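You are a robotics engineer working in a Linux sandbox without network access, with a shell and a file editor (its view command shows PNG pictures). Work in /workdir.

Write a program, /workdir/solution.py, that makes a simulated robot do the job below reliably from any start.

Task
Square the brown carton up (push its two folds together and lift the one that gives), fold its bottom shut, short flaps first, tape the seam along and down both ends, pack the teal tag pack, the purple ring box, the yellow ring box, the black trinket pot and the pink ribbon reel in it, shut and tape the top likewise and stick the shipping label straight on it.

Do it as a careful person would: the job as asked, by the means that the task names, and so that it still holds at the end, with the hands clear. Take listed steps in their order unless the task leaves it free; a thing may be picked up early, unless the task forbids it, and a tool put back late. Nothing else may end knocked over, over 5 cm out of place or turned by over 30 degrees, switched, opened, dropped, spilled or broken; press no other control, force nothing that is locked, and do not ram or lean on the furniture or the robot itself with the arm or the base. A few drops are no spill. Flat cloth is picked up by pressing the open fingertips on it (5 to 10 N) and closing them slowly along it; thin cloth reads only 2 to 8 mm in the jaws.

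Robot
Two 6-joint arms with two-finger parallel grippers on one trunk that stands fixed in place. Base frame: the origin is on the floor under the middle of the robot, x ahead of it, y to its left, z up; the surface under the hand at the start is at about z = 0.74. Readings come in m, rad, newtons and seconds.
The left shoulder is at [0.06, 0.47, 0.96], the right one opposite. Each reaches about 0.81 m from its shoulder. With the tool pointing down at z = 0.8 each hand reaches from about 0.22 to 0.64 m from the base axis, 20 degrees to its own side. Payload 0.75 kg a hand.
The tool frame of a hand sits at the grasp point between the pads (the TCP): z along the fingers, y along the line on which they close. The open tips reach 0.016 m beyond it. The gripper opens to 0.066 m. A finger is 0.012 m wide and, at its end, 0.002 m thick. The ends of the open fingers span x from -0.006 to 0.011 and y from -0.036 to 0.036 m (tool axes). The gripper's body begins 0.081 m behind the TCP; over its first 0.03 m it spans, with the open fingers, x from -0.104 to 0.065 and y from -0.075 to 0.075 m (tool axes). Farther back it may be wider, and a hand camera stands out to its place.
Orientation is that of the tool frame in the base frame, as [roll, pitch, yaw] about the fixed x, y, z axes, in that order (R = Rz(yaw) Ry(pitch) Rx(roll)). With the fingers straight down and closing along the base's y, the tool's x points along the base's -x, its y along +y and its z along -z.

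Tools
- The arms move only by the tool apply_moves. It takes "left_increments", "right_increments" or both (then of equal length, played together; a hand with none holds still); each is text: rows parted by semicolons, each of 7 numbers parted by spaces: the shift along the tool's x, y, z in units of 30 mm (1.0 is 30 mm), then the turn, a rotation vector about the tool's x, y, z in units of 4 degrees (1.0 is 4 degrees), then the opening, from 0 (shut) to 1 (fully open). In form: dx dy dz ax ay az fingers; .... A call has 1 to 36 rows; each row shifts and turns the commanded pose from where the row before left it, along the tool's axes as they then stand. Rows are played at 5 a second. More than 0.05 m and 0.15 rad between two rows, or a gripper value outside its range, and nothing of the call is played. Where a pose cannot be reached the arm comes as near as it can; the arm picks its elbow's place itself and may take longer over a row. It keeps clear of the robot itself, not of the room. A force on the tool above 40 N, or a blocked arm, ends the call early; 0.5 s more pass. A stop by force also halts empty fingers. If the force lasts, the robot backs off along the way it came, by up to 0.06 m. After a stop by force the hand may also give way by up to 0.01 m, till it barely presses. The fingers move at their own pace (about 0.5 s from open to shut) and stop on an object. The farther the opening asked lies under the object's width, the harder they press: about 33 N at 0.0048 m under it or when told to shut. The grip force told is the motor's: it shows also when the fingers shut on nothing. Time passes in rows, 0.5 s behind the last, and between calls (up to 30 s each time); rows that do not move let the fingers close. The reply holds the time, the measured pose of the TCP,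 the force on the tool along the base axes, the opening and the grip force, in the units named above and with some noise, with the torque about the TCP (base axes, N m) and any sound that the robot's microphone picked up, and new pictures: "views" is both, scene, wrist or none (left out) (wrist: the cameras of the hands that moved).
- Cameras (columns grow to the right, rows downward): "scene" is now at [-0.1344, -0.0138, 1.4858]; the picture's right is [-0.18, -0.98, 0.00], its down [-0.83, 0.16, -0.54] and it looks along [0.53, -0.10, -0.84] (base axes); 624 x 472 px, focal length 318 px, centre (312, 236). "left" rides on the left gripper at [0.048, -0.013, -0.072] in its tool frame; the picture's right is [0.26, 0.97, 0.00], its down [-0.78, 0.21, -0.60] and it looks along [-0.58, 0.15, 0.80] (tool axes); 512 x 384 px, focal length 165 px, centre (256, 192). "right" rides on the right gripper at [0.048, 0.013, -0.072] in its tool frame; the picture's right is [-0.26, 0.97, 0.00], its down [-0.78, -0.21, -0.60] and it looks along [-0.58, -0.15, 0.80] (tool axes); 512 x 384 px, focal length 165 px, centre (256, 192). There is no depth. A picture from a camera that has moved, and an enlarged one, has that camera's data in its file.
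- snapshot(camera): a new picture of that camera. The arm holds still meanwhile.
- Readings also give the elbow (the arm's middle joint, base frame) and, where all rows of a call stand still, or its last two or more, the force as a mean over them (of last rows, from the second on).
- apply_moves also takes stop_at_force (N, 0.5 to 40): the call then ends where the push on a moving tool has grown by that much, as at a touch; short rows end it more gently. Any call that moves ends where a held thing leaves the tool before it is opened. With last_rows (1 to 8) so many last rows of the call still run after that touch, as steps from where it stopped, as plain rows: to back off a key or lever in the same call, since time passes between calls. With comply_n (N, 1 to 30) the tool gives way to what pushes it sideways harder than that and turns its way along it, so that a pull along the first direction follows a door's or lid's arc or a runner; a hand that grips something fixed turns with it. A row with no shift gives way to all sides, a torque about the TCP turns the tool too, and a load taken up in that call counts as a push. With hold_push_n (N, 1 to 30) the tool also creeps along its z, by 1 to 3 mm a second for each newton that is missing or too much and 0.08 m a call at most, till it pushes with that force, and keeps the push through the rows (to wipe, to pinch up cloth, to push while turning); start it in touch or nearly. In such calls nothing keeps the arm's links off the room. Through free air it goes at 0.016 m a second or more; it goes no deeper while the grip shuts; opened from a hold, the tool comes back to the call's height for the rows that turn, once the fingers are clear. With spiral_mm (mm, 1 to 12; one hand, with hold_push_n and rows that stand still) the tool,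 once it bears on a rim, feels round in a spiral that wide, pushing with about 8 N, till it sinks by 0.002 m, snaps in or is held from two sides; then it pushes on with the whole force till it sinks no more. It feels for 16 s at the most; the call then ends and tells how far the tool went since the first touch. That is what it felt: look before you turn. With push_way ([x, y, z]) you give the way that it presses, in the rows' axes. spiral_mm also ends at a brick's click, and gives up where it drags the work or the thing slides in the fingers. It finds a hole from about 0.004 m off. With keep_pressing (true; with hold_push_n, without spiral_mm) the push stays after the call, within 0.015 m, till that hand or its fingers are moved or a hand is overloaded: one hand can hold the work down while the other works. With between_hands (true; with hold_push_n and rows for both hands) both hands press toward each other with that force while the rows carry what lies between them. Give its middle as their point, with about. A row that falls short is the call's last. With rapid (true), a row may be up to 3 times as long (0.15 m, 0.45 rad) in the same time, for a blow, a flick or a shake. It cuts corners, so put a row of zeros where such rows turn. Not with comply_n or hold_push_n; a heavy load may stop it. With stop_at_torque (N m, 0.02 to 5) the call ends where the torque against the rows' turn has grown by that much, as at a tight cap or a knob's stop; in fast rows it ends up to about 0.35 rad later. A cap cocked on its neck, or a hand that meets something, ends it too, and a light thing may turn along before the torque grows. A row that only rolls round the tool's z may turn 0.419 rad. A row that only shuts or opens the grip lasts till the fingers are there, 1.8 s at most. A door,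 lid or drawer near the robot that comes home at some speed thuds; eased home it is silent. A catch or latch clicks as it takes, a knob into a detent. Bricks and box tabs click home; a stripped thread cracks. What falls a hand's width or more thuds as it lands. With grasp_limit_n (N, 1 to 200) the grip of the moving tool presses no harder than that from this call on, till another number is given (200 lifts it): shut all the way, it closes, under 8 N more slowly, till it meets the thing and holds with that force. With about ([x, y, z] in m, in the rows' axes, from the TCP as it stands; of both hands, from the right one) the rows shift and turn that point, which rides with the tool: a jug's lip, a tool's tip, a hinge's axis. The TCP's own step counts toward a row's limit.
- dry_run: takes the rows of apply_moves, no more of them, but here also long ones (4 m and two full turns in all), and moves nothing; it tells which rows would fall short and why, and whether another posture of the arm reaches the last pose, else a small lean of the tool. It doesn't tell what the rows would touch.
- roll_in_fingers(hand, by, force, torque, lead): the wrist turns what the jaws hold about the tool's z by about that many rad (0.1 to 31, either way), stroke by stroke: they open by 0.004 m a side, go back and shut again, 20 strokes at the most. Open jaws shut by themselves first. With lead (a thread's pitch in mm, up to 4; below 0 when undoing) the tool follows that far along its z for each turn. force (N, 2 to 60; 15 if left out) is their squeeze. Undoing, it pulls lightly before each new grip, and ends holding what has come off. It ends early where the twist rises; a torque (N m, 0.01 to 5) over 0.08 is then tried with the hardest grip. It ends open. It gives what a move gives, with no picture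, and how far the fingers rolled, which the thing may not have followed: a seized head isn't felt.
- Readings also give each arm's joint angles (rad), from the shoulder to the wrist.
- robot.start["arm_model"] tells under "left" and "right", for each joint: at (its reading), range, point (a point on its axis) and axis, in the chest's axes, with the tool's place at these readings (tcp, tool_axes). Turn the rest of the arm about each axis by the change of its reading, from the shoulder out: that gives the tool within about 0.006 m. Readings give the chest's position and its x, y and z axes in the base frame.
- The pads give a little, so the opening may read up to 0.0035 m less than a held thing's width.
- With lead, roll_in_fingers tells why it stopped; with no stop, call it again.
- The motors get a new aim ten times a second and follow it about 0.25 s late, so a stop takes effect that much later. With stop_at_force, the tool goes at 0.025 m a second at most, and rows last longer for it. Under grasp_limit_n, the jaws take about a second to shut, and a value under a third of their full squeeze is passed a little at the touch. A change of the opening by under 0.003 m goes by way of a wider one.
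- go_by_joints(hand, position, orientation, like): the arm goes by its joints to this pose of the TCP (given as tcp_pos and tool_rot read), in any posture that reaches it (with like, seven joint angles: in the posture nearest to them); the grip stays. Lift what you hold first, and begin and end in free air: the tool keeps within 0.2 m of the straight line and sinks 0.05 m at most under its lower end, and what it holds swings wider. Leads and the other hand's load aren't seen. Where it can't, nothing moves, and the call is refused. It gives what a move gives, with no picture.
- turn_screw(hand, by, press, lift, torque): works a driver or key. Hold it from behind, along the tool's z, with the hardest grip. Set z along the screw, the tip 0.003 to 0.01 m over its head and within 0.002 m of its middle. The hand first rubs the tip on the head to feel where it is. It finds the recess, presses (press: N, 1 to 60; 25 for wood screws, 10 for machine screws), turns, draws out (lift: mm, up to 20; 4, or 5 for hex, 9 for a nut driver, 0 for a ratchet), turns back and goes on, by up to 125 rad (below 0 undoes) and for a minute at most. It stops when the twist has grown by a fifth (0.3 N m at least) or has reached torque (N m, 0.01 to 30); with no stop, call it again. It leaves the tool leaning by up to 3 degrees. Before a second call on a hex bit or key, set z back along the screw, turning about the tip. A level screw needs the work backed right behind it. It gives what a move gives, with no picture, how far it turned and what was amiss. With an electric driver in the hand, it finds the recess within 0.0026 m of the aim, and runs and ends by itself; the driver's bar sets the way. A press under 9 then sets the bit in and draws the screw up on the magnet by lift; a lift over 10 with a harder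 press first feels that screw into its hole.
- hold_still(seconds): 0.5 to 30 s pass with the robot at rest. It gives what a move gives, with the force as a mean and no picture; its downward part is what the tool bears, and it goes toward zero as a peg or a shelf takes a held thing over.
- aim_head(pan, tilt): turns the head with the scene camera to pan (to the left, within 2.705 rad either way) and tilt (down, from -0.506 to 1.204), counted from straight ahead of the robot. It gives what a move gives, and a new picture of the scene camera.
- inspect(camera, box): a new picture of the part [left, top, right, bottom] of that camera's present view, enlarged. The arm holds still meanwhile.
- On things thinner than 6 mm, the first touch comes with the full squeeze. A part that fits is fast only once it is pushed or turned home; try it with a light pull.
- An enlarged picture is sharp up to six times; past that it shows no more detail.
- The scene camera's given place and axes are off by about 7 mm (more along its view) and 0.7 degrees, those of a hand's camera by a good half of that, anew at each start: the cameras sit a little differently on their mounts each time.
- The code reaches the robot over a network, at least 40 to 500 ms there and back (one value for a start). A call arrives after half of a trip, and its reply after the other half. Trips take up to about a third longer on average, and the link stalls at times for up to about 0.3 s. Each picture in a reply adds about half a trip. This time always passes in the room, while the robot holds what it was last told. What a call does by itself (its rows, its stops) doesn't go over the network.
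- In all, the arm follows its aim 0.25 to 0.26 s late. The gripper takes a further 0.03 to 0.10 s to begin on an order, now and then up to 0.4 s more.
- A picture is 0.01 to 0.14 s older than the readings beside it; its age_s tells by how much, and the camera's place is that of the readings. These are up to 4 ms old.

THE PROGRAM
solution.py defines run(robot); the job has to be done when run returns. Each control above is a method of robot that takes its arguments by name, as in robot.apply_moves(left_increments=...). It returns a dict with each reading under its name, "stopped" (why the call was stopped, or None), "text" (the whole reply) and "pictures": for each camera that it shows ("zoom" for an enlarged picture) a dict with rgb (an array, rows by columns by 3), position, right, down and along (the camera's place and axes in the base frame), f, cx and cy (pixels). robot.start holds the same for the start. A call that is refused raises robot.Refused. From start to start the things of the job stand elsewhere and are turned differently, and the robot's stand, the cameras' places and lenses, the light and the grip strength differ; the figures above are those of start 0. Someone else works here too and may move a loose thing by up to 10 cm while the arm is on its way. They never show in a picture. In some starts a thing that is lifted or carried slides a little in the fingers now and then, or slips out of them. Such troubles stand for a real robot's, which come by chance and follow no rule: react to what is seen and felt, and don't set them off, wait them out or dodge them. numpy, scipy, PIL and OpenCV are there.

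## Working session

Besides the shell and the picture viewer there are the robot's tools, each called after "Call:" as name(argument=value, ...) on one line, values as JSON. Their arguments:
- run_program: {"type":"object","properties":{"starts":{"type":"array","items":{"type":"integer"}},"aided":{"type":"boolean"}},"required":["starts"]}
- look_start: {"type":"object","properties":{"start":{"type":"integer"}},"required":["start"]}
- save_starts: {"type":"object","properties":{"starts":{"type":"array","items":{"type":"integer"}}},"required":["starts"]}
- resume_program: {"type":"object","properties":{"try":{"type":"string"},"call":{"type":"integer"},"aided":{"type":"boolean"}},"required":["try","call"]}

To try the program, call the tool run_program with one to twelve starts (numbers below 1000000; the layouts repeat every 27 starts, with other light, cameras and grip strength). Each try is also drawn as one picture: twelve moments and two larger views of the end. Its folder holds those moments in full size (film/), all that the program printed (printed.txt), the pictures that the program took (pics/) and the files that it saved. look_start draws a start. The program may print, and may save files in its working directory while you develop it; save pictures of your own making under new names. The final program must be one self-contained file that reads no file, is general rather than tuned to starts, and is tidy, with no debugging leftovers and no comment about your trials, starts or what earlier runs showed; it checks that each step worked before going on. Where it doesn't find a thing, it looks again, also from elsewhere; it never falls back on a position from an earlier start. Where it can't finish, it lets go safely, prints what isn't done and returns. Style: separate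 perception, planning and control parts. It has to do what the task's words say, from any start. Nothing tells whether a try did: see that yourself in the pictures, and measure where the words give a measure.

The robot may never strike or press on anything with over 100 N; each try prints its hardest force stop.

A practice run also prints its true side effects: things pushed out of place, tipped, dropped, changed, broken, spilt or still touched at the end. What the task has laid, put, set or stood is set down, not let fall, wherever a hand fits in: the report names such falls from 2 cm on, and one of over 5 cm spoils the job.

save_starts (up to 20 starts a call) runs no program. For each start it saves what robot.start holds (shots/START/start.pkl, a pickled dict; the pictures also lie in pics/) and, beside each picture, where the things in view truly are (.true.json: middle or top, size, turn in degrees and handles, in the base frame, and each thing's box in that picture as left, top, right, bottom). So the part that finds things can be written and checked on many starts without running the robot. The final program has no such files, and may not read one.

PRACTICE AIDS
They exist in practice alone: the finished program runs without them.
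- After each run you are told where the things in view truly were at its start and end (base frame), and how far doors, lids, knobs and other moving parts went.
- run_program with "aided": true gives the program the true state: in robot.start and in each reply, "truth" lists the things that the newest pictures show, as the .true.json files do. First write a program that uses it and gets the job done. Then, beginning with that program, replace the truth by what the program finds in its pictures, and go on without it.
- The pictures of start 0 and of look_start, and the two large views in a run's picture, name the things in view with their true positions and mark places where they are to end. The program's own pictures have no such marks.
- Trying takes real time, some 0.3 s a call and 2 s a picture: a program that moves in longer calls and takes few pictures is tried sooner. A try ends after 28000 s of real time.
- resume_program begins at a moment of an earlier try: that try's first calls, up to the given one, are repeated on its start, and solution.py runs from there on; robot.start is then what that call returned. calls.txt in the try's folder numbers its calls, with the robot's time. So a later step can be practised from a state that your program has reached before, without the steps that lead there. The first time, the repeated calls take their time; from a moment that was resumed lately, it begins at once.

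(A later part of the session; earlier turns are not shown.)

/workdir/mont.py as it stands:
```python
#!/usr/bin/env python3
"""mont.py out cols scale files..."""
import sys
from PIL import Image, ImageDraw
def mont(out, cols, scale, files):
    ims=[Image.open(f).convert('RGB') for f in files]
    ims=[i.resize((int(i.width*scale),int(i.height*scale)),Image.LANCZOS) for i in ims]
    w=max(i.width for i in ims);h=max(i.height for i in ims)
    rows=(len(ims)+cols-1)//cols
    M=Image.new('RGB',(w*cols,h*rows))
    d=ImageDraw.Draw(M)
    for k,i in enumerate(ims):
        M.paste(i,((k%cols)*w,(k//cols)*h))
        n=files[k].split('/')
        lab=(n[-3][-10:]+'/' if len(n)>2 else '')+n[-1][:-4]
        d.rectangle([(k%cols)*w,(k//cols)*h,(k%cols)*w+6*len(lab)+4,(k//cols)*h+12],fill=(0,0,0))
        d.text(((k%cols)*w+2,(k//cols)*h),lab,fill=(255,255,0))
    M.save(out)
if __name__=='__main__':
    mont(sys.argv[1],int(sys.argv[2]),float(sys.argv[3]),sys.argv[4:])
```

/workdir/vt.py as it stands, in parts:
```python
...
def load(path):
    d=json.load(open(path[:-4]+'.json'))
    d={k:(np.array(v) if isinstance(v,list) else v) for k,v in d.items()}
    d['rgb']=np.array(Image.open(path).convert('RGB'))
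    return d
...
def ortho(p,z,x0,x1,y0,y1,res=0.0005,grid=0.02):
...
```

View /workdir/tmp/a.png

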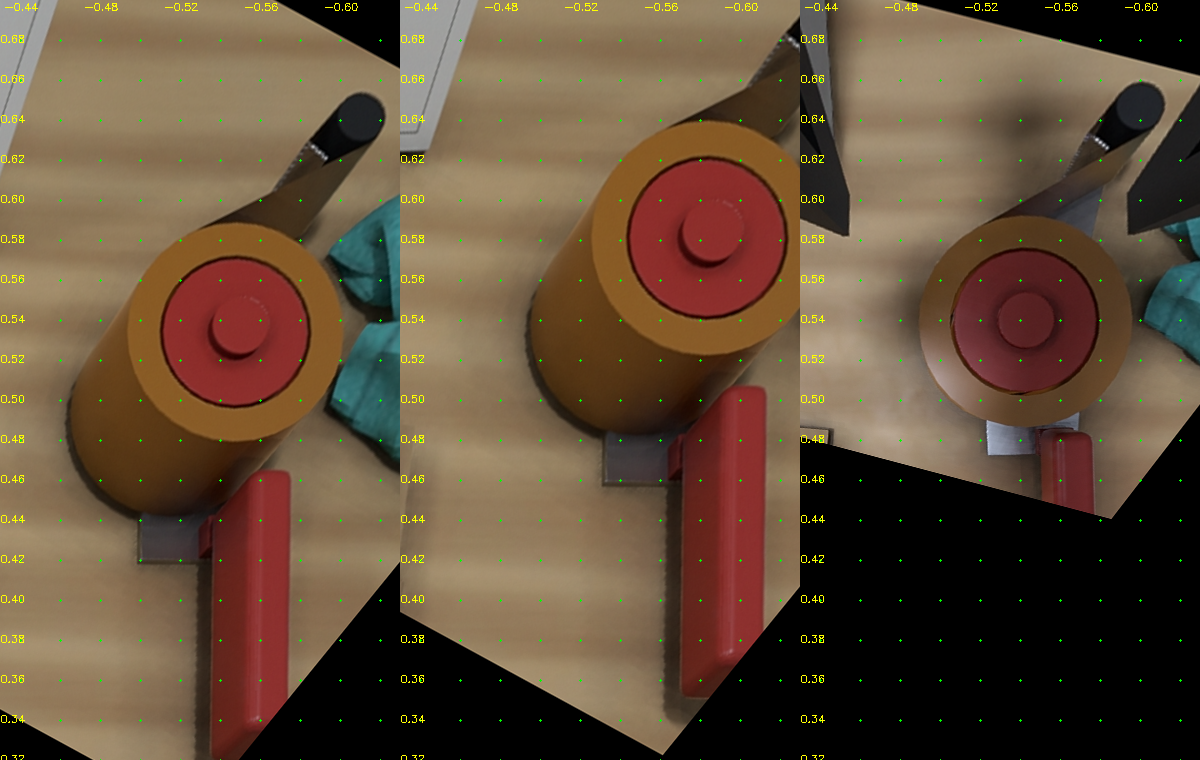

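```bash
cd /workdir
cat > src/a_geom.py <<'EOF'
import math

import cv2
import numpy as np
from scipy import ndimage, optimize
from scipy.spatial.transform import Rotation

# ======================================================================================
# Geometry and kinematics
# ======================================================================================

X, Y, Z = np.eye(3)
HANDS = ('left', 'right')
TABLE = 0.74
rad, deg = math.radians, math.degrees


class Trouble(Exception):
    """A step could not be done."""


def vec(*values):
    return np.array(values, float)


def unit(v):
    return np.asarray(v, float) / np.linalg.norm(v)


def turn(axis, angle):
    return Rotation.from_rotvec(unit(axis) * angle).as_matrix()


def rotvec(matrix):
    return Rotation.from_matrix(matrix).as_rotvec()


def wrap(angle, period=2 * math.pi):
    return (angle + period / 2) % period - period / 2


def heading(angle):
    return vec(math.cos(angle), math.sin(angle), 0)


def bearing(v):
    return math.atan2(v[1], v[0])


class Pose:
    """A rigid frame: place p and axes R (columns)."""

    def __init__(self, p=(0, 0, 0), R=None):
        self.p = np.array(p, float)
        self.R = np.eye(3) if R is None else np.array(R, float)

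    def __matmul__(self, other):
        return Pose(self.p + self.R @ other.p, self.R @ other.R)

    def __repr__(self):
        return 'Pose(%s, z=%s, y=%s)' % (self.p.round(4), self.R[:, 2].round(3), self.R[:, 1].round(3))

    def inv(self):
        return Pose(-self.R.T @ self.p, self.R.T)

    def at(self, *local):
        """Local point(s) in the outer frame."""
        return np.asarray(local[0] if len(local) == 1 else local, float) @ self.R.T + self.p

    def local(self, point):
        return (np.asarray(point, float) - self.p) @ self.R

    def shifted(self, shift):
        return Pose(self.p + shift, self.R)

    def turned(self, axis, angle, about=None):
        about = self.p if about is None else about
        R = turn(axis, angle)
        return Pose(about + R @ (self.p - about), R @ self.R)

    def toward(self, other, share):
        step = Rotation.from_rotvec(share * rotvec(self.R.T @ other.R)).as_matrix()
        return Pose(self.p + share * (other.p - self.p), self.R @ step)

    def gap(self, other):
        return np.linalg.norm(other.p - self.p), np.linalg.norm(rotvec(self.R.T @ other.R))


def tool_axes(fingers, closing):
    """Tool axes with z along `fingers` and y as near to `closing` as can be."""
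    z = unit(fingers)
    y = unit(closing - z * (closing @ z))
    return np.column_stack([np.cross(y, z), y, z])


class ArmModel:
    """Closed-form kinematics of one arm, with the joints counted as on the right arm."""

    UPPER, FORE, HAND, CRANK = 0.3059, 0.300, 0.1997, 0.1965
    LOW = vec(-3.054, -1.815, 0.035, -3.054, -1.833, -3.054)
    HIGH = vec(3.054, 1.222, 3.107, 3.054, 2.199, 3.054)
    FLANGE = np.array([[0., 0, 1], [0, 1, 0], [-1, 0, 0]])

    def __init__(self, hand):
        side = -1 if hand == 'left' else 1
        self.shoulder = vec(0.06, -0.47 * side, 0.96)
        self.signs = vec(side, 1, 1, side, 1, side)

    def from_reading(self, angles):
        return np.delete(np.asarray(angles, float), 2) * self.signs

    def to_reading(self, q):
        return [float(a) for a in np.insert(q * self.signs, 2, 0.0)]

    def links(self, q):
        """Elbow, wrist and tool pose at joint angles q."""
        waist = turn(Z, q[0])
        lean = q[1] + self.CRANK
        elbow = self.shoulder + self.UPPER * waist @ vec(math.sin(lean), 0, math.cos(lean))
        fore = waist @ turn(Y, q[1] + q[2] - math.pi / 2)
        wrist = elbow + self.FORE * fore[:, 0]
        R = fore @ turn(X, q[3]) @ turn(Y, q[4]) @ turn(X, q[5]) @ self.FLANGE
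        return elbow, wrist, Pose(wrist + self.HAND * R[:, 2], R)

    def postures(self, pose):
        """Both wrist postures that reach the pose (joint limits aside), or none."""
        d = pose.p - self.HAND * pose.R[:, 2] - self.shoulder
        span = np.linalg.norm(d)
        if not 0.03 < span < self.UPPER + self.FORE:
            return []
        inner = math.acos((self.UPPER ** 2 + span ** 2 - self.FORE ** 2) / (2 * self.UPPER * span))
        knee = math.acos((self.UPPER ** 2 + self.FORE ** 2 - span ** 2) / (2 * self.UPPER * self.FORE))
        lean = math.atan2(math.hypot(d[0], d[1]), d[2]) - inner
        q0, q1, q2 = bearing(d), lean - self.CRANK, math.pi - knee + self.CRANK
        M = (turn(Z, q0) @ turn(Y, q1 + q2 - math.pi / 2)).T @ pose.R @ self.FLANGE.T
        bend = math.acos(np.clip(M[0, 0], -1, 1))
        q3, q5 = math.atan2(M[1, 0], -M[2, 0]), math.atan2(M[0, 1], M[0, 2])
        return [vec(q0, q1, q2, q3, bend, q5),
                vec(q0, q1, q2, wrap(q3 + math.pi), -bend, wrap(q5 + math.pi))]

    def margin(self, q):
        """How far (rad) the posture is from joint ends and from the stretched elbow."""
        return min(np.min(q - self.LOW), np.min(self.HIGH - q), q[2] - self.CRANK - 0.1)

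    def solve(self, pose, near=None):
        """The posture nearest to `near` (else the one with the wrist bent down), or None."""
        options = self.postures(pose)
        if not options:
            return None
        if near is None:
            return min(options, key=lambda q: abs(q[3]) + 10 * (self.margin(q) < 0))
        options = [near + wrap(q - near) for q in options]
        return min(options, key=lambda q: np.abs(q - near).sum())


ARMS = {hand: ArmModel(hand) for hand in HANDS}
EOF
cat > src/b_control.py <<'EOF'


# ======================================================================================
# Control: absolute moves on top of the robot's incremental rows
# ======================================================================================

FULL_OPENING = 0.066


class Driver:
    """Keeps track of each hand's commanded pose and plays paths of absolute poses."""

    ROW_TIME, MAX_ROWS = 0.2, 36

    def __init__(self, robot):
        self.robot = robot
        self.reading = robot.start
        self.aim = {hand: self.pose(hand) for hand in HANDS}
        self.opening = {hand: 1.0 for hand in HANDS}

    def pose(self, hand):
        return Pose(self.reading[hand + '_tcp_pos'],
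                    Rotation.from_euler('xyz', self.reading[hand + '_tool_rot']).as_matrix())

    def joints(self, hand):
        return ARMS[hand].from_reading(self.reading[hand + '_joint angles'])

    def width(self, hand):
        return self.reading[hand + '_gripper_width']

    def force(self, hand):
        return np.array(self.reading[hand + '_ft_force'])

    def call(self, name, **arguments):
        reply = getattr(self.robot, name)(**arguments)
        if 'left_tcp_pos' in reply:
            self.reading = reply
        return reply

    def play(self, paths, **options):
        """Play one pose a row for each hand. Returns why it was stopped, or None.

        paths: {hand: [(pose, opening), ...]}; a shorter path waits at its end.
        """
        count = max(len(path) for path in paths.values())
        for first in range(0, count, self.MAX_ROWS):
            texts = {}
            for hand, path in paths.items():
                rows = []
                for k in range(first, min(count, first + self.MAX_ROWS)):
                    pose, self.opening[hand] = path[min(k, len(path) - 1)]
                    step = self.aim[hand].inv() @ pose
                    values = [*(step.p / 0.03), *(rotvec(step.R) / rad(4)), self.opening[hand]]
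                    rows.append(' '.join('%.4f' % v for v in values))
                    self.aim[hand] = pose
                texts[hand + '_increments'] = '; '.join(rows)
            reply = self.call('apply_moves', views='none', **texts, **options)
            if reply['stopped']:
                for hand in paths:
                    self.aim[hand] = self.pose(hand)
                return reply['stopped']
        return None

    def move(self, goals, speed=0.15, spin=0.6, rest=0, **options):
        """Move the hands together through waypoints: {hand: pose or [pose or (pose, opening)]}."""
        legs = {}
        for hand, points in goals.items():
            points = points if isinstance(points, list) else [points]
            opening, legs[hand] = self.opening[hand], []
            for point in points:
                pose, opening = point if isinstance(point, tuple) else (point, opening)
                legs[hand].append((pose, opening))
        paths = {hand: [] for hand in goals}
        last = {hand: self.aim[hand] for hand in goals}
        for k in range(max(len(leg) for leg in legs.values())):
            now = {hand: leg[min(k, len(leg) - 1)] for hand, leg in legs.items()}
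            gaps = [last[hand].gap(pose) for hand, (pose, _) in now.items()]
            rows = max(1, *(math.ceil(max(d / speed, a / spin) / self.ROW_TIME - 1e-6) for d, a in gaps))
            for hand, (pose, opening) in now.items():
                paths[hand] += [(last[hand].toward(pose, (i + 1) / rows), opening) for i in range(rows)]
                last[hand] = pose
        for path in paths.values():
            path += [path[-1]] * rest
        return self.play(paths, **options)

    def settle(self, goals, tolerance=0.002, tries=3):
        """Shift the commands until the readings, which trail them, come to the goals."""
        for _ in range(tries):
            nudges = {}
            for hand, goal in goals.items():
                now, aim = self.pose(hand), self.aim[hand]
                distance, angle = now.gap(goal)
                if distance > tolerance or angle > 8 * tolerance:
                    nudges[hand] = Pose(aim.p + goal.p - now.p, goal.R @ now.R.T @ aim.R)
            if not nudges:
                break
            self.move(nudges)

    def grip(self, hand, width, **options):
        opening = float(np.clip(width / FULL_OPENING, 0, 1))
        self.play({hand: [(self.aim[hand], opening)]}, **options)
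        return self.width(hand)

    def jump(self, hand, pose, posture=None):
        """Go by the joints, in free air."""
        posture = ARMS[hand].solve(pose) if posture is None else posture
        if posture is None:
            raise Trouble('the %s hand cannot reach %s' % (hand, pose.p.round(2)))
        self.call('go_by_joints', hand=hand, position=[float(v) for v in pose.p],
                  orientation=[float(v) for v in Rotation.from_matrix(pose.R).as_euler('xyz')],
                  like=ARMS[hand].to_reading(posture))
        self.aim[hand] = pose
EOF
cat > src/z_dev.py <<'EOF'


# ---- development helpers (not part of the final program) ----
import pickle, base64, time
np.set_printoptions(precision=4, suppress=True, linewidth=200)
def T(d, name):
    for t in d.reading.get('truth', []):
        if t['name'] == name: return t
def angs(d):
    return ' '.join('%s=%d' % (''.join(w[0] for w in t['name'].split()[2:]), t['now']) for t in d.reading.get('truth', []) if 'now' in t)
def show(d, tag, hands=HANDS):
    c = T(d, 'brown carton')
    print('[%s] t=%.1f' % (tag, d.reading['time']), ' | '.join('%s %s err %s F %s w %.4f' % (h[0], d.pose(h).p, ((d.pose(h).p - d.aim[h].p) * 1000).round(0), d.force(h), d.width(h)) for h in hands),
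          angs(d), (c['centre'], c['yaw'], c['tilt']) if c else '', d.reading.get('stopped') or '', [l for l in d.reading['text'].split('\n') if 'sound' in l or 'hear' in l] or '')
def zoom(d, P, r, cam='scene'):
    pic = VIEW.get(cam) if cam == 'scene' else None
    if pic is None:
        pic = VIEW[cam] = d.robot.snapshot(camera=cam)['pictures'][cam]
    e = np.array(P) - pic['position']; z = e @ pic['along']
    u = pic['cx'] + pic['f'] * (e @ pic['right']) / z; v = pic['cy'] + pic['f'] * (e @ pic['down']) / z
    h = pic['f'] * r / z; H, W = pic['rgb'].shape[:2]
    rep = d.robot.inspect(camera=cam, box=[int(max(0, u - h * 1.33)), int(max(0, v - h)), int(min(W, u + h * 1.33)), int(min(H, v + h))])
    if 'truth' in rep: d.reading['truth'] = rep['truth']
    return rep
VIEW = {}
def head(d, pan, tilt):
    VIEW['scene'] = d.call('aim_head', pan=pan, tilt=tilt)['pictures']['scene']
class Counting:
    def __init__(self, robot, n=0):
        self._r = robot; self.n = n; self.start = robot.start; self.Refused = robot.Refused
    def __getattr__(self, name):
        f = getattr(self._r, name)
        def g(**k):
            self.n += 1
            return f(**k)
        return g
def checkpoint(d, tag, **extra):
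    st = dict(n=d.robot.n, aim={h: (d.aim[h].p, d.aim[h].R) for h in HANDS}, opening=dict(d.opening), view={k: dict(v, rgb=np.zeros(v['rgb'].shape[:2] + (0,))) for k, v in VIEW.items()},
              reading={k: v for k, v in d.reading.items() if k != 'pictures'}, extra=extra)
    pickle.dump(st, open('ck_%s.pkl' % tag, 'wb'))
    print('CHECKPOINT', tag, 'call', d.robot.n, 't', d.reading['time'])
def begin(robot):
    if RESUME is None:
        return Driver(Counting(robot)), {}
    st = pickle.loads(base64.b64decode(RESUME))
    c = Counting(robot, st['n']); c.start = st['reading']
    d = Driver(c)
    d.aim = {h: Pose(*st['aim'][h]) for h in HANDS}; d.opening = st['opening']; VIEW.update(st['view'])
    return d, st['extra']
EOF
cat > build.py <<'EOF'
#!/usr/bin/env python3
"""build.py exp/x.py [runs/NNN/ck_tag.pkl]  -> solution.py (dev build)"""
import sys,glob,base64
src=''.join(open(f).read() for f in sorted(glob.glob('/workdir/src/*.py')))
res=None
if len(sys.argv)>2:
    res=base64.b64encode(open(glob.glob(sys.argv[2])[0],'rb').read()).decode()
src+='\nRESUME = %r\n'%res+open(sys.argv[1]).read()
open('/workdir/solution.py','w').write(src)
compile(src,'solution.py','exec')
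EOF
chmod +x build.py
cat > lib.py <<'EOF'
import glob as _g
for _f in sorted(_g.glob('/workdir/src/*.py')): exec(compile(open(_f).read(),_f,'exec'))
EOF
python3 - <<'EOF'
from lib import *
import pickle
for s in (0,1,2):
    st=pickle.load(open(f'shots/{s}/start.pkl','rb'))
    for h in HANDS:
        q=ARMS[h].from_reading(st[h+'_joint angles']); e,w,P=ARMS[h].links(q)
        Q=Pose(st[h+'_tcp_pos'],Rotation.from_euler('xyz',st[h+'_tool_rot']).as_matrix())
        print(h,P.p-Q.p,P.gap(Q),e-st[h+'_elbow'],ARMS[h].solve(Q)-q)
EOF
```

```text
left [ 0.0004 -0.0002  0.0004] (np.float64(0.000627275579995419), np.float64(0.0022223309908611676)) [ 0.0044  0.0009 -0.0008] [-0.0003 -0.      0.0013 -0.0004  0.0007  0.0004]
right [0.     0.     0.0001] (np.float64(9.71198895866117e-05), np.float64(0.0019891642257652883)) [0.001  0.0011 0.0019] [-0.0009  0.      0.0003  0.0018  0.     -0.0017]
left [ 0.     -0.0005  0.    ] (np.float64(0.0004871638331273708), np.float64(0.002550229727596995)) [ 0.0013  0.0026 -0.0005] [ 0.0006 -0.0006  0.0009  0.0004  0.0007 -0.0017]
right [ 0.     -0.0002 -0.0004] (np.float64(0.00041247167805673725), np.float64(0.0026577447171637135)) [0.0021 0.0014 0.0001] [ 0.0011 -0.0008  0.     -0.0019 -0.001   0.0004]
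left [ 0.0004  0.0006 -0.0002] (np.float64(0.0007461394549199936), np.float64(0.002053233577810975)) [-0.0007  0.0019  0.0012] [-0.0015 -0.0006  0.0001 -0.     -0.0014 -0.0008]
right [-0.0004  0.0002 -0.0002] (np.float64(0.0005022890012960493), np.float64(0.0014785698320884974)) [ 0.0003 -0.0033 -0.0018] [-0.0012  0.     -0.0008  0.0005  0.0002 -0.    ]
```

```bash
cd /workdir; cat > exp/e2.py <<'EOF'
def run(robot):
    d,st=begin(robot)
    d.jump('left',Pose([0.25,0.35,1.10],tool_axes(-Z,Y)))
    head(d,-0.4,0.8)
    al=rad(45)
    gun=Pose([0.641,-0.595,0.769])   # origin roller
    grasp=Pose([0.435,-0.562,0.767],tool_axes(vec(math.cos(al),0,-math.sin(al)),Y))
    pre=grasp.shifted(Z*0.08)
    d.jump('right',pre.shifted(Z*0.05))
    d.move({'right':pre}); d.settle({'right':pre}); show(d,'pre')
    d.robot.snapshot(camera='right')
    d.move({'right':grasp},speed=0.08); d.settle({'right':grasp}); show(d,'at')
    zoom(d,[0.48,-0.55,0.78],0.15); d.robot.snapshot(camera='right')
    d.grip('right',0); show(d,'grip'); print(d.reading['text']); print(T(d,'red tape gun'))
    hold=d.pose('right').inv()@gun
    d.move({'right':d.aim['right'].shifted(Z*0.12)},speed=0.08); show(d,'lift')
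    zoom(d,[0.48,-0.55,0.88],0.18); d.robot.snapshot(camera='right'); print(T(d,'red tape gun'))
    G=Pose([0.42,-0.28,0.85],np.column_stack([-Z,-Y,-X]))
    mid=Pose([0.55,-0.42,0.93],gun.toward(G,0.5).R)
    d.move({'right':[mid@hold.inv(),G@hold.inv()]}); show(d,'up'); print(d.joints('right'))
    zoom(d,[0.42,-0.28,0.98],0.2); print(T(d,'red tape gun')); d.robot.snapshot(camera='right')
    print('expected centre',(d.pose('right')@hold).at(-0.142,0.051,0))
    checkpoint(d,'up',hold=(hold.p,hold.R))
    d.jump('left',Pose([0.42,-0.10,0.93],tool_axes(vec(0,-1,0.3),X*-1)))
    zoom(d,[0.42,-0.28,0.87],0.07,'left')
    zoom(d,[0.42,-0.28,0.87],0.06)
EOF
./build.py exp/e2.py
```

```text
(no output)
```

Call:
run_program(starts=[0], aided=true)

```text
start 0: the program crashed; ended at 18 s after 20 calls; force stops 0; side effects: tape gun is still touched; picture: runs/006_start0/film.png
truly, at the start (base frame, m): brown carton middle [0.386, -0.152, 0.742], turned -96.0 degrees; teal tag pack middle [0.49, 0.112, 0.76], turned -90.0 degrees; brown carton inside top [0.346, -0.148, 0.818], turned -96.0 degrees; purple ring box middle [0.319, 0.162, 0.768], turned -90.0 degrees; yellow ring box middle [0.319, 0.062, 0.768], turned -90.0 degrees; black trinket pot middle [0.406, 0.162, 0.771], turned -90.0 degrees; pink ribbon reel middle [0.406, 0.062, 0.761], turned -90.0 degrees; shipping label middle [0.627, 0.111, 0.815], turned -84.0 degrees; black work board middle [0.404, 0.112, 0.744], turned -90.0 degrees; brown carton left wall middle [0.389, -0.117, 0.748], turned to 2.0 degrees (shut 90.0, open 0.0); brown carton back wall middle [0.37, -0.301, 0.751], turned to 178.0 degrees (shut 90.0, open 0.0); brown carton front bottom flap middle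 [0.302, -0.143, 0.742], turned to 0.0 degrees (shut 90.0, open 0.0); brown carton left bottom flap middle [0.31, -0.109, 0.748], turned to 0.0 degrees (shut 90.0, open 0.0); brown carton back bottom flap middle [0.286, -0.292, 0.751], turned to 0.0 degrees (shut 90.0, open 0.0); brown carton front top flap middle [0.469, -0.161, 0.742], turned to 0.0 degrees (shut 90.0, open 0.0); brown carton left top flap middle [0.469, -0.126, 0.748], turned to 0.0 degrees (shut 90.0, open 0.0)
truly, at the end (base frame, m): brown carton middle [0.386, -0.152, 0.742], turned -96.0 degrees; teal tag pack middle [0.49, 0.112, 0.76], turned -90.0 degrees; brown carton inside top [0.346, -0.148, 0.818], turned -96.0 degrees; purple ring box middle [0.319, 0.162, 0.768], turned -90.0 degrees; yellow ring box middle [0.319, 0.062, 0.768], turned -90.0 degrees; black trinket pot middle [0.406, 0.162, 0.771], turned -90.0 degrees; pink ribbon reel middle [0.406, 0.062, 0.761], turned -90.0 degrees; shipping label middle [0.627, 0.111, 0.815], turned -84.0 degrees; red tape gun middle [0.518, -0.499, 0.912], turned -16.0 degrees; brown carton back top flap middle [0.453, -0.31, 0.751], turned to 0.0 degrees (shut 90.0, open 0.0); brown carton back wall middle [0.37, -0.301, 0.751], turned to 178.0 degrees (shut 90.0, open 0.0); teal t-shirt middle [0.591, -0.717, 0.771]; brown carton back bottom flap middle [0.286, -0.292, 0.751], turned to 0.0 degrees (shut 90.0, open 0.0); brown carton front top flap middle [0.469, -0.161, 0.742], turned to 0.0 degrees (shut 90.0, open 0.0); leaflet middle [0.709, -0.219, 0.873], turned -88.0 degrees; brown carton left top flap middle [0.469, -0.126, 0.748], turned to 0.0 degrees (shut 90.0, open 0.0)
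truly, parts that move: brown carton left wall turns from 90 (shut) to 0 (open) degrees: 2 at the start, 2 to 2 on the way, 2 at the end; brown carton back wall turns from 90 (shut) to 0 (open) degrees: 178 at the start, 178 to 178 on the way, 178 at the end; brown carton front bottom flap turns from 90 (shut) to 0 (open) degrees: 0 at the start, 0 to 0 on the way, 0 at the end; brown carton left bottom flap turns from 90 (shut) to 0 (open) degrees: 0 at the start, 0 to 0 on the way, 0 at the end; brown carton back bottom flap turns from 90 (shut) to 0 (open) degrees: 0 at the start, 0 to 0 on the way, 0 at the end; brown carton front top flap turns from 90 (shut) to 0 (open) degrees: 0 at the start, 0 to 0 on the way, 0 at the end; brown carton left top flap turns from 90 (shut) to 0 (open) degrees: 0 at the start, 0 to 0 on the way, 0 at the end; brown carton back top flap turns from 90 (shut) to 0 (open) degrees: 0 at the start, 0 to 0 on the way, 0 at the end
 0.0], [0.0, 1.0, 0.0], [0.0, 0.0, 1.0]]
head pan, tilt: [-0.398, 0.801]
{'name': 'red tape gun', 'centre': [0.505, -0.558, 0.769], 'size': [0.307, 0.125, 0.058], 'yaw': -2.0, 'tilt': 0, 'foot_top_z': [0.74, 0.798], 'handles': [[0.411, -0.572, 0.769]]}
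[lift] t=15.4 l [0.25   0.3487 1.0957] err [ 0. -1. -4.] F [ 1.1 -1.6  1. ] w 0.0657 | r [ 0.432  -0.5621  0.8764] err [-11.   3. -20.] F [ 0.  -0.6 -5.4] w 0.0217 rtf=0 btf=0 bw=178 bbf=0 ftf=0 ([0.386, -0.152, 0.742], -96.0, 0)  
{'name': 'red tape gun', 'centre': [0.505, -0.558, 0.867], 'size': [0.307, 0.125, 0.058], 'yaw': -3.0, 'tilt': 14, 'foot_top_z': [0.802, 0.932], 'handles': [[0.413, -0.571, 0.889]]}
[up] t=17.3 l [0.2499 0.3488 1.0956] err [-0. -1. -4.] F [ 0.  -1.   1.2] w 0.0657 | r [ 0.4398 -0.487   0.9166] err [  17. -174. -138.] F [ 0.2  1.6 -5.4] w 0.0217 btf=0 bw=178 bbf=0 ftf=0 ltf=0 ([0.386, -0.152, 0.742], -96.0, 0)  
[-0.068 -0.12   2.429 -2.648 -0.099  3.033]
{'name': 'red tape gun', 'centre': [0.518, -0.499, 0.912], 'size': [0.307, 0.125, 0.058], 'yaw': -16.0, 'tilt': 24, 'foot_top_z': [0.824, 1.0], 'handles': [[0.425, -0.491, 0.933]]}
expected centre [ 0.5053 -0.4902  0.9195]
CHECKPOINT up call 19 t 17.3
Traceback (most recent call last):
  File "solution.py", line 343, in run
    d.jump('left',Pose([0.42,-0.10,0.93],tool_axes(vec(0,-1,0.3),X*-1)))
    ~~~~~~^^^^^^^^^^^^^^^^^^^^^^^^^^^^^^^^^^^^^^^^^^^^^^^^^^^^^^^^^^^^^^
  File "solution.py", line 265, in jump
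    self.call('go_by_joints', hand=hand, position=[float(v) for v in pose.p],
    ~~~~~~~~~^^^^^^^^^^^^^^^^^^^^^^^^^^^^^^^^^^^^^^^^^^^^^^^^^^^^^^^^^^^^^^^^
  File "solution.py", line 191, in call
    reply = getattr(self.robot, name)(**arguments)
  File "solution.py", line 303, in g
    return f(**k)
Refused: it found no way there; nothing moved
```

```bash
cd /workdir; R=runs/006_start0; ls $R; grep '^\[' $R/printed.txt | cut -c1-260 | head -3;  ./mont.py tmp/a.png 3 0.8 $(ls $R/pics/0*.png | tail -n +5)
```

```text
calls.txt
ck_up.pkl
film
film.png
pics
printed.txt
solution.py
[pre] t=7.5 l [0.2505 0.3481 1.0958] err [ 1. -2. -4.] F [ 1.5 -0.7  1.4] w 0.0657 | r [ 0.4352 -0.5621  0.8452] err [-1.  2. -3.] F [ 0.9 -0.3  1.1] w 0.0659 btf=0 bw=178 bbf=0 ftf=0 ([0.386, -0.152, 0.742], -96.0, 0)  
[at] t=11.8 l [0.2501 0.3484 1.0958] err [ 0. -2. -4.] F [ 1.8 -1.2  1.6] w 0.0657 | r [ 0.4342 -0.5617  0.7643] err [ -9.   4. -12.] F [-2.2  1.2 -2.2] w 0.0659 rtf=0 btf=0 bw=178 bbf=0 ftf=0 ([0.386, -0.152, 0.742], -96.0, 0)  
[grip] t=13.2 l [0.25   0.3485 1.0957] err [ 0. -2. -4.] F [ 0.9 -1.2  0.8] w 0.0657 | r [ 0.436  -0.5623  0.7659] err [ -7.   3. -10.] F [-0.5 -0.2  0. ] w 0.0219 rtf=0 btf=0 bw=178 bbf=0 ftf=0 ([0.386, -0.152, 0.742], -96.0, 0)  
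```

View /workdir/tmp/a.png

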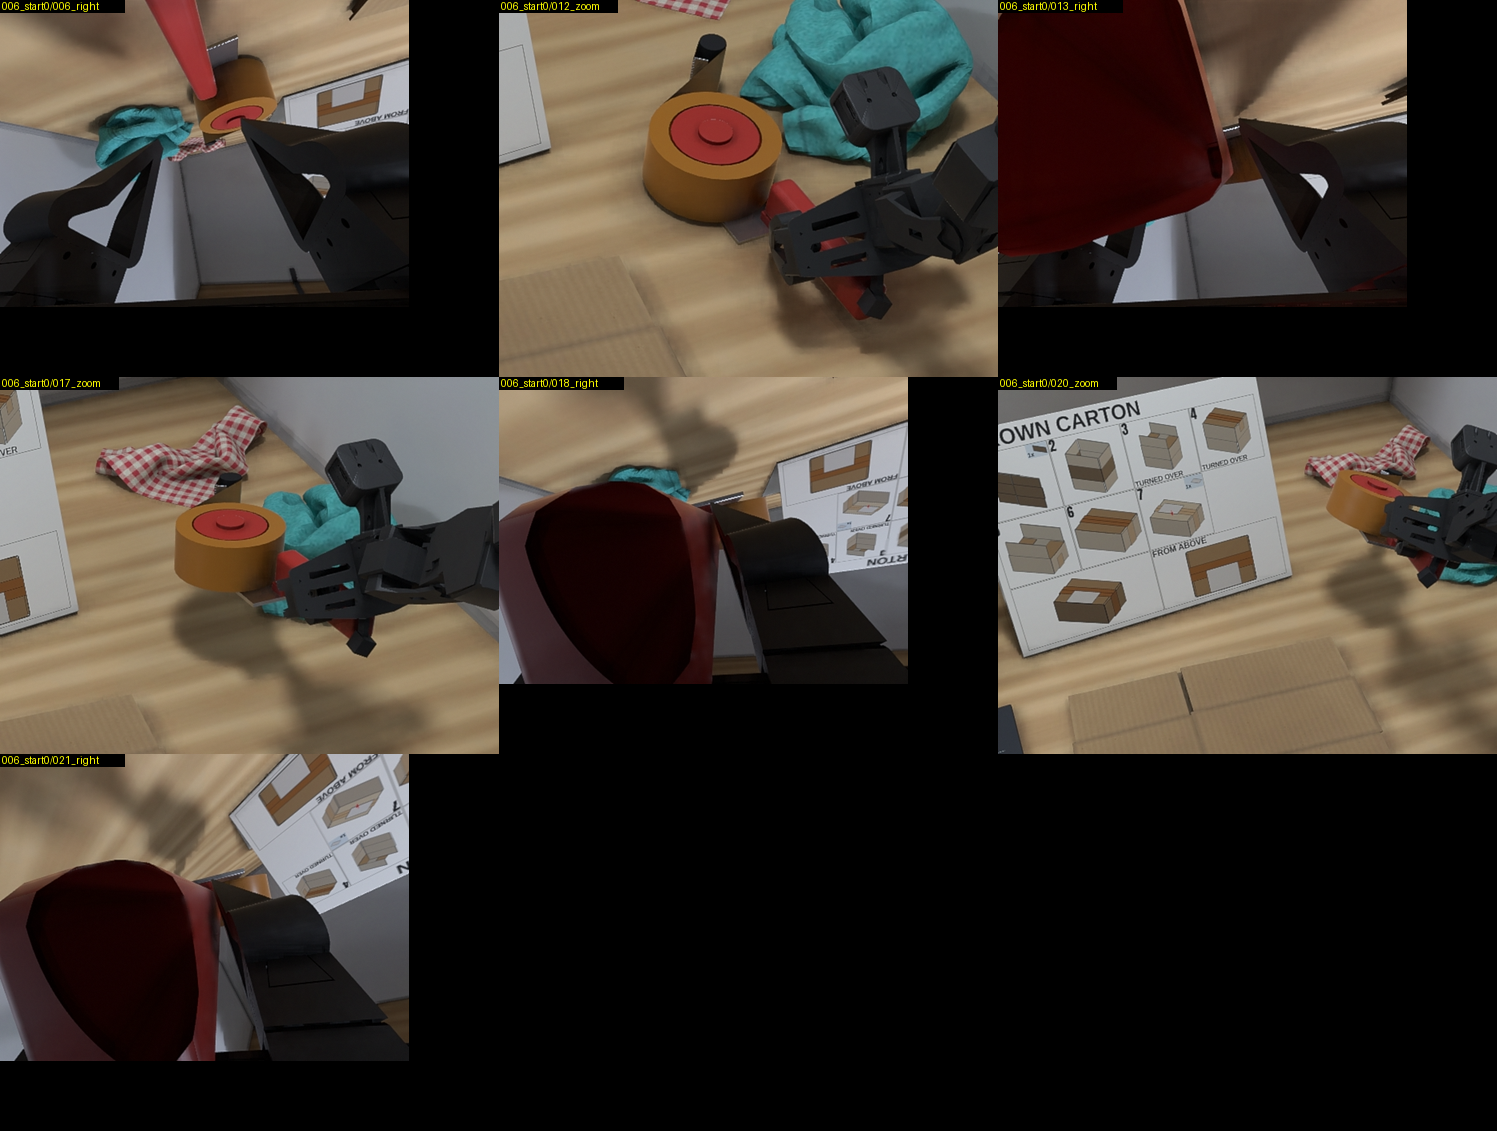

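```bash
cd /workdir; cat >> src/z_dev.py <<'EOF'
def gunpose(d):
    """true gun frame (origin roller centre) from truth"""
    t = T(d, 'red tape gun')
    if t is None: return None
    c = np.array(t['centre']); h = np.array(t['handles'][0])
    return t['centre'], t['handles'][0], t['yaw'], t['tilt'], t['foot_top_z']
def chk(hand, poses, q=None):
    A = ARMS[hand]; out = []
    for P in poses:
        q = A.solve(P, q)
        out.append(None if q is None else (np.degrees(q).round(0), round(A.margin(q), 2)))
    return out
EOF
cat > exp/e3.py <<'EOF'
def run(robot):
    d,st=begin(robot)
    d.jump('left',Pose([0.30,0.15,1.00],tool_axes(-Z,Y)))
    head(d,-0.4,0.8)
    al=rad(90)
    gun=Pose([0.641,-0.595,0.769])   # origin roller
    grasp=Pose([0.450,-0.556,0.762],tool_axes(vec(math.cos(al),0,-math.sin(al)),Y))
    pre=grasp.shifted(Z*0.08)
    d.jump('right',pre.shifted(Z*0.05))
    d.move({'right':pre}); show(d,'pre',['right'])
    d.move({'right':grasp},speed=0.08); show(d,'at',['right'])
    d.robot.snapshot(camera='right')
    d.grip('right',0); show(d,'grip',['right']);  print(gunpose(d))
    hold=d.pose('right').inv()@gun
    d.move({'right':d.aim['right'].shifted(Z*0.15)},speed=0.08); show(d,'lift',['right'])
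    zoom(d,[0.48,-0.55,0.90],0.18); print(gunpose(d))
    G=Pose([0.45,-0.34,0.82],np.column_stack([-Z,-Y,-X])).turned(X,rad(-20))
    print(chk('right',[G@hold.inv()]))
    d.jump('right',G@hold.inv()); show(d,'up',['right']); print(d.joints('right'))
    zoom(d,[0.45,-0.30,0.92],0.2); print(gunpose(d)); d.robot.snapshot(camera='right')
    print('expected centre, handle',(d.pose('right')@hold).at([[-0.142,0.051,0],[-0.235,0.033,0]]))
    L=Pose([0.36,-0.08,0.76],tool_axes(vec(0.3,-0.55,-0.8),X))
    d.move({'left':[(L.shifted(Z*0.1),0),L]}); show(d,'L',['left'])
    d.move({'left':L.shifted(-Z*0.025)}); show(d,'L',['left'])
    zoom(d,[0.45,-0.34,0.84],0.06)
    checkpoint(d,'up',hold=(hold.p,hold.R))
    print(d.move({'right':d.aim['right'].shifted(-Z*0.1)},stop_at_force=6)); show(d,'down',['right']); print(gunpose(d))
    d.move({'right':d.aim['right'].shifted(-Z*0.005)}); show(d,'press',['right']); print(gunpose(d))
    for k in range(4):
        d.move({'right':d.aim['right'].shifted(Y*0.035)},speed=0.05,rest=2); show(d,'go',['right']); print(gunpose(d))
        print('   expected centre, handle',*(d.pose('right')@hold).at([[-0.142,0.051,0],[-0.235,0.033,0]]))
        if k%2: zoom(d,[0.45,-0.28,0.82],0.13)
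    d.move({'right':d.aim['right'].shifted(Z*0.04)},speed=0.05,rest=2); show(d,'lift',['right']); print(gunpose(d))
    zoom(d,[0.45,-0.25,0.82],0.13)
    print([t for t in d.reading['truth'] if 'tape' in t['name']])
EOF
./build.py exp/e3.py
```

```text
(no output)
```

Call:
run_program(starts=[0], aided=true)

```text
start 0: the program crashed; ended at 11 s after 10 calls; force stops 0; side effects: tape gun is still touched; picture: runs/007_start0/film.png
truly, at the start (base frame, m): brown carton middle [0.386, -0.152, 0.742], turned -96.0 degrees; teal tag pack middle [0.49, 0.112, 0.76], turned -90.0 degrees; brown carton inside top [0.346, -0.148, 0.818], turned -96.0 degrees; purple ring box middle [0.319, 0.162, 0.768], turned -90.0 degrees; yellow ring box middle [0.319, 0.062, 0.768], turned -90.0 degrees; black trinket pot middle [0.406, 0.162, 0.771], turned -90.0 degrees; pink ribbon reel middle [0.406, 0.062, 0.761], turned -90.0 degrees; shipping label middle [0.627, 0.111, 0.815], turned -84.0 degrees; black work board middle [0.404, 0.112, 0.744], turned -90.0 degrees; brown carton left wall middle [0.389, -0.117, 0.748], turned to 2.0 degrees (shut 90.0, open 0.0); brown carton back wall middle [0.37, -0.301, 0.751], turned to 178.0 degrees (shut 90.0, open 0.0); brown carton front bottom flap middle [0.302, -0.143, 0.742], turned to 0.0 degrees (shut 90.0, open 0.0); brown carton left bottom flap middle [0.31, -0.109, 0.748], turned to 0.0 degrees (shut 90.0, open 0.0); brown carton back bottom flap middle [0.286, -0.292, 0.751], turned to 0.0 degrees (shut 90.0, open 0.0); brown carton front top flap middle [0.469, -0.161, 0.742], turned to 0.0 degrees (shut 90.0, open 0.0); brown carton left top flap middle [0.469, -0.126, 0.748], turned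 to 0.0 degrees (shut 90.0, open 0.0)
truly, at the end (base frame, m): brown carton middle [0.386, -0.152, 0.742], turned -96.0 degrees; teal tag pack middle [0.49, 0.112, 0.76], turned -90.0 degrees; brown carton inside top [0.346, -0.148, 0.818], turned -96.0 degrees; purple ring box middle [0.319, 0.162, 0.768], turned -90.0 degrees; yellow ring box middle [0.319, 0.062, 0.768], turned -90.0 degrees; black trinket pot middle [0.406, 0.162, 0.771], turned -90.0 degrees; pink ribbon reel middle [0.406, 0.062, 0.761], turned -90.0 degrees; shipping label middle [0.627, 0.111, 0.815], turned -84.0 degrees; red tape gun middle [0.493, -0.535, 0.872], turned -1.0 degrees; brown carton right top flap middle [0.446, -0.345, 0.744], turned to -0.0 degrees (shut 90.0, open 0.0); teal t-shirt middle [0.591, -0.717, 0.771]; black work board middle [0.404, 0.112, 0.744], turned -90.0 degrees; brown carton right wall middle [0.366, -0.336, 0.744], turned to 2.0 degrees (shut 90.0, open 0.0); brown carton back top flap middle [0.453, -0.31, 0.751], turned to 0.0 degrees (shut 90.0, open 0.0); brown carton back wall middle [0.37, -0.301, 0.751], turned to 178.0 degrees (shut 90.0, open 0.0); brown carton back bottom flap middle [0.286, -0.292, 0.751], turned to 0.0 degrees (shut 90.0, open 0.0)
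truly, parts that move: brown carton left wall turns from 90 (shut) to 0 (open) degrees: 2 at the start, 2 to 2 on the way, 2 at the end; brown carton back wall turns from 90 (shut) to 0 (open) degrees: 178 at the start, 178 to 178 on the way, 178 at the end; brown carton front bottom flap turns from 90 (shut) to 0 (open) degrees: 0 at the start, 0 to 0 on the way, 0 at the end; brown carton left bottom flap turns from 90 (shut) to 0 (open) degrees: 0 at the start, 0 to 0 on the way, 0 at the end; brown carton back bottom flap turns from 90 (shut) to 0 (open) degrees: 0 at the start, 0 to 0 on the way, 0 at the end; brown carton front top flap turns from 90 (shut) to 0 (open) degrees: 0 at the start, 0 to 0 on the way, 0 at the end; brown carton left top flap turns from 90 (shut) to 0 (open) degrees: 0 at the start, 0 to 0 on the way, 0 at the end; brown carton back top flap turns from 90 (shut) to 0 (open) degrees: 0 at the start, 0 to 0 on the way, 0 at the end
[pre] t=5.3 r [ 0.4483 -0.5546  0.8401] err [-2.  1. -2.] F [0.1 0.2 0.9] w 0.0659 btf=0 bw=178 bbf=0 lbf=0 lw=2 ([0.386, -0.152, 0.742], -96.0, 0)  
[at] t=6.9 r [ 0.4482 -0.5546  0.7602] err [-2.  1. -2.] F [ 0.9 -0.7  1. ] w 0.0659 btf=0 bw=178 bbf=0 lbf=0 lw=2 ([0.386, -0.152, 0.742], -96.0, 0)  
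[grip] t=8.2 r [ 0.4478 -0.5547  0.7583] err [-2.  1. -4.] F [ 0.6 -1.   2.3] w 0.0201 rtf=0 btf=0 bw=178 bbf=0 lbf=0 ([0.386, -0.152, 0.742], -96.0, 0)  
([0.5, -0.54, 0.769], [0.406, -0.554, 0.769], -2.0, 0, [0.74, 0.799])
[lift] t=10.8 r [ 0.44   -0.5529  0.8912] err [-10.   3. -21.] F [-0.4  0.  -6.6] w 0.0197 rtf=0 btf=0 bw=178 bbf=0 lbf=0 ([0.386, -0.152, 0.742], -96.0, 0)  
([0.493, -0.535, 0.872], [0.417, -0.551, 0.926], -1.0, 35, [0.757, 0.986])
[(array([ 38.,   4., 140.,  44., -63., 136.]), np.float64(0.66))]
Traceback (most recent call last):
  File "solution.py", line 350, in run
    d.jump('right',G@hold.inv()); show(d,'up',['right']); print(d.joints('right'))
    ~~~~~~^^^^^^^^^^^^^^^^^^^^^^
  File "solution.py", line 265, in jump
    self.call('go_by_joints', hand=hand, position=[float(v) for v in pose.p],
    ~~~~~~~~~^^^^^^^^^^^^^^^^^^^^^^^^^^^^^^^^^^^^^^^^^^^^^^^^^^^^^^^^^^^^^^^^
  File "solution.py", line 191, in call
    reply = getattr(self.robot, name)(**arguments)
  File "solution.py", line 303, in g
    return f(**k)
Refused: it found no way there; nothing moved
```

```bash
cd /workdir
cat >> src/b_control.py <<'EOF'

    def sweep(self, hand, postures, speed=0.2, spin=0.65):
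        """Poses, one a row, along straight lines in joint space from the commanded pose."""
        arm = ARMS[hand]
        q = arm.solve(self.aim[hand], self.joints(hand))
        q = self.joints(hand) if q is None else q
        path = []
        for goal in postures:
            fine = [arm.links(q + (goal - q) * s)[2] for s in np.linspace(0, 1, 21)]
            pace = max(max(d / speed, a / spin) for d, a in map(Pose.gap, fine, fine[1:])) * 20
            rows = max(1, math.ceil(max(pace, np.abs(goal - q).max() / (2 * spin)) / self.ROW_TIME))
            path += [(arm.links(q + (goal - q) * (i + 1) / rows)[2], self.opening[hand]) for i in range(rows)]
            q = goal
        return path

    def glide(self, goals, **pace):
        """Go through free air by way of the joints: {hand: pose, posture or a list of them}."""
        paths = {}
        for hand, points in goals.items():
            postures = []
            for point in points if isinstance(points, list) else [points]:
                q = ARMS[hand].solve(point) if isinstance(point, Pose) else point
                if q is None:
                    raise Trouble('the %s hand cannot reach %s' % (hand, point.p.round(2)))
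                postures.append(q)
            paths[hand] = self.sweep(hand, postures, **pace)
        return self.play(paths)
EOF
python3 - <<'EOF'
s=open('/workdir/exp/e3.py').read()
s=s.replace("d.jump('right',G@hold.inv());","d.glide({'right':G@hold.inv()});").replace("d.aim['right'].shifted(Z*0.15)","d.aim['right'].shifted(Z*0.25)")
open('/workdir/exp/e3.py','w').write(s)
EOF
./build.py exp/e3.py
```

```text
(no output)
```

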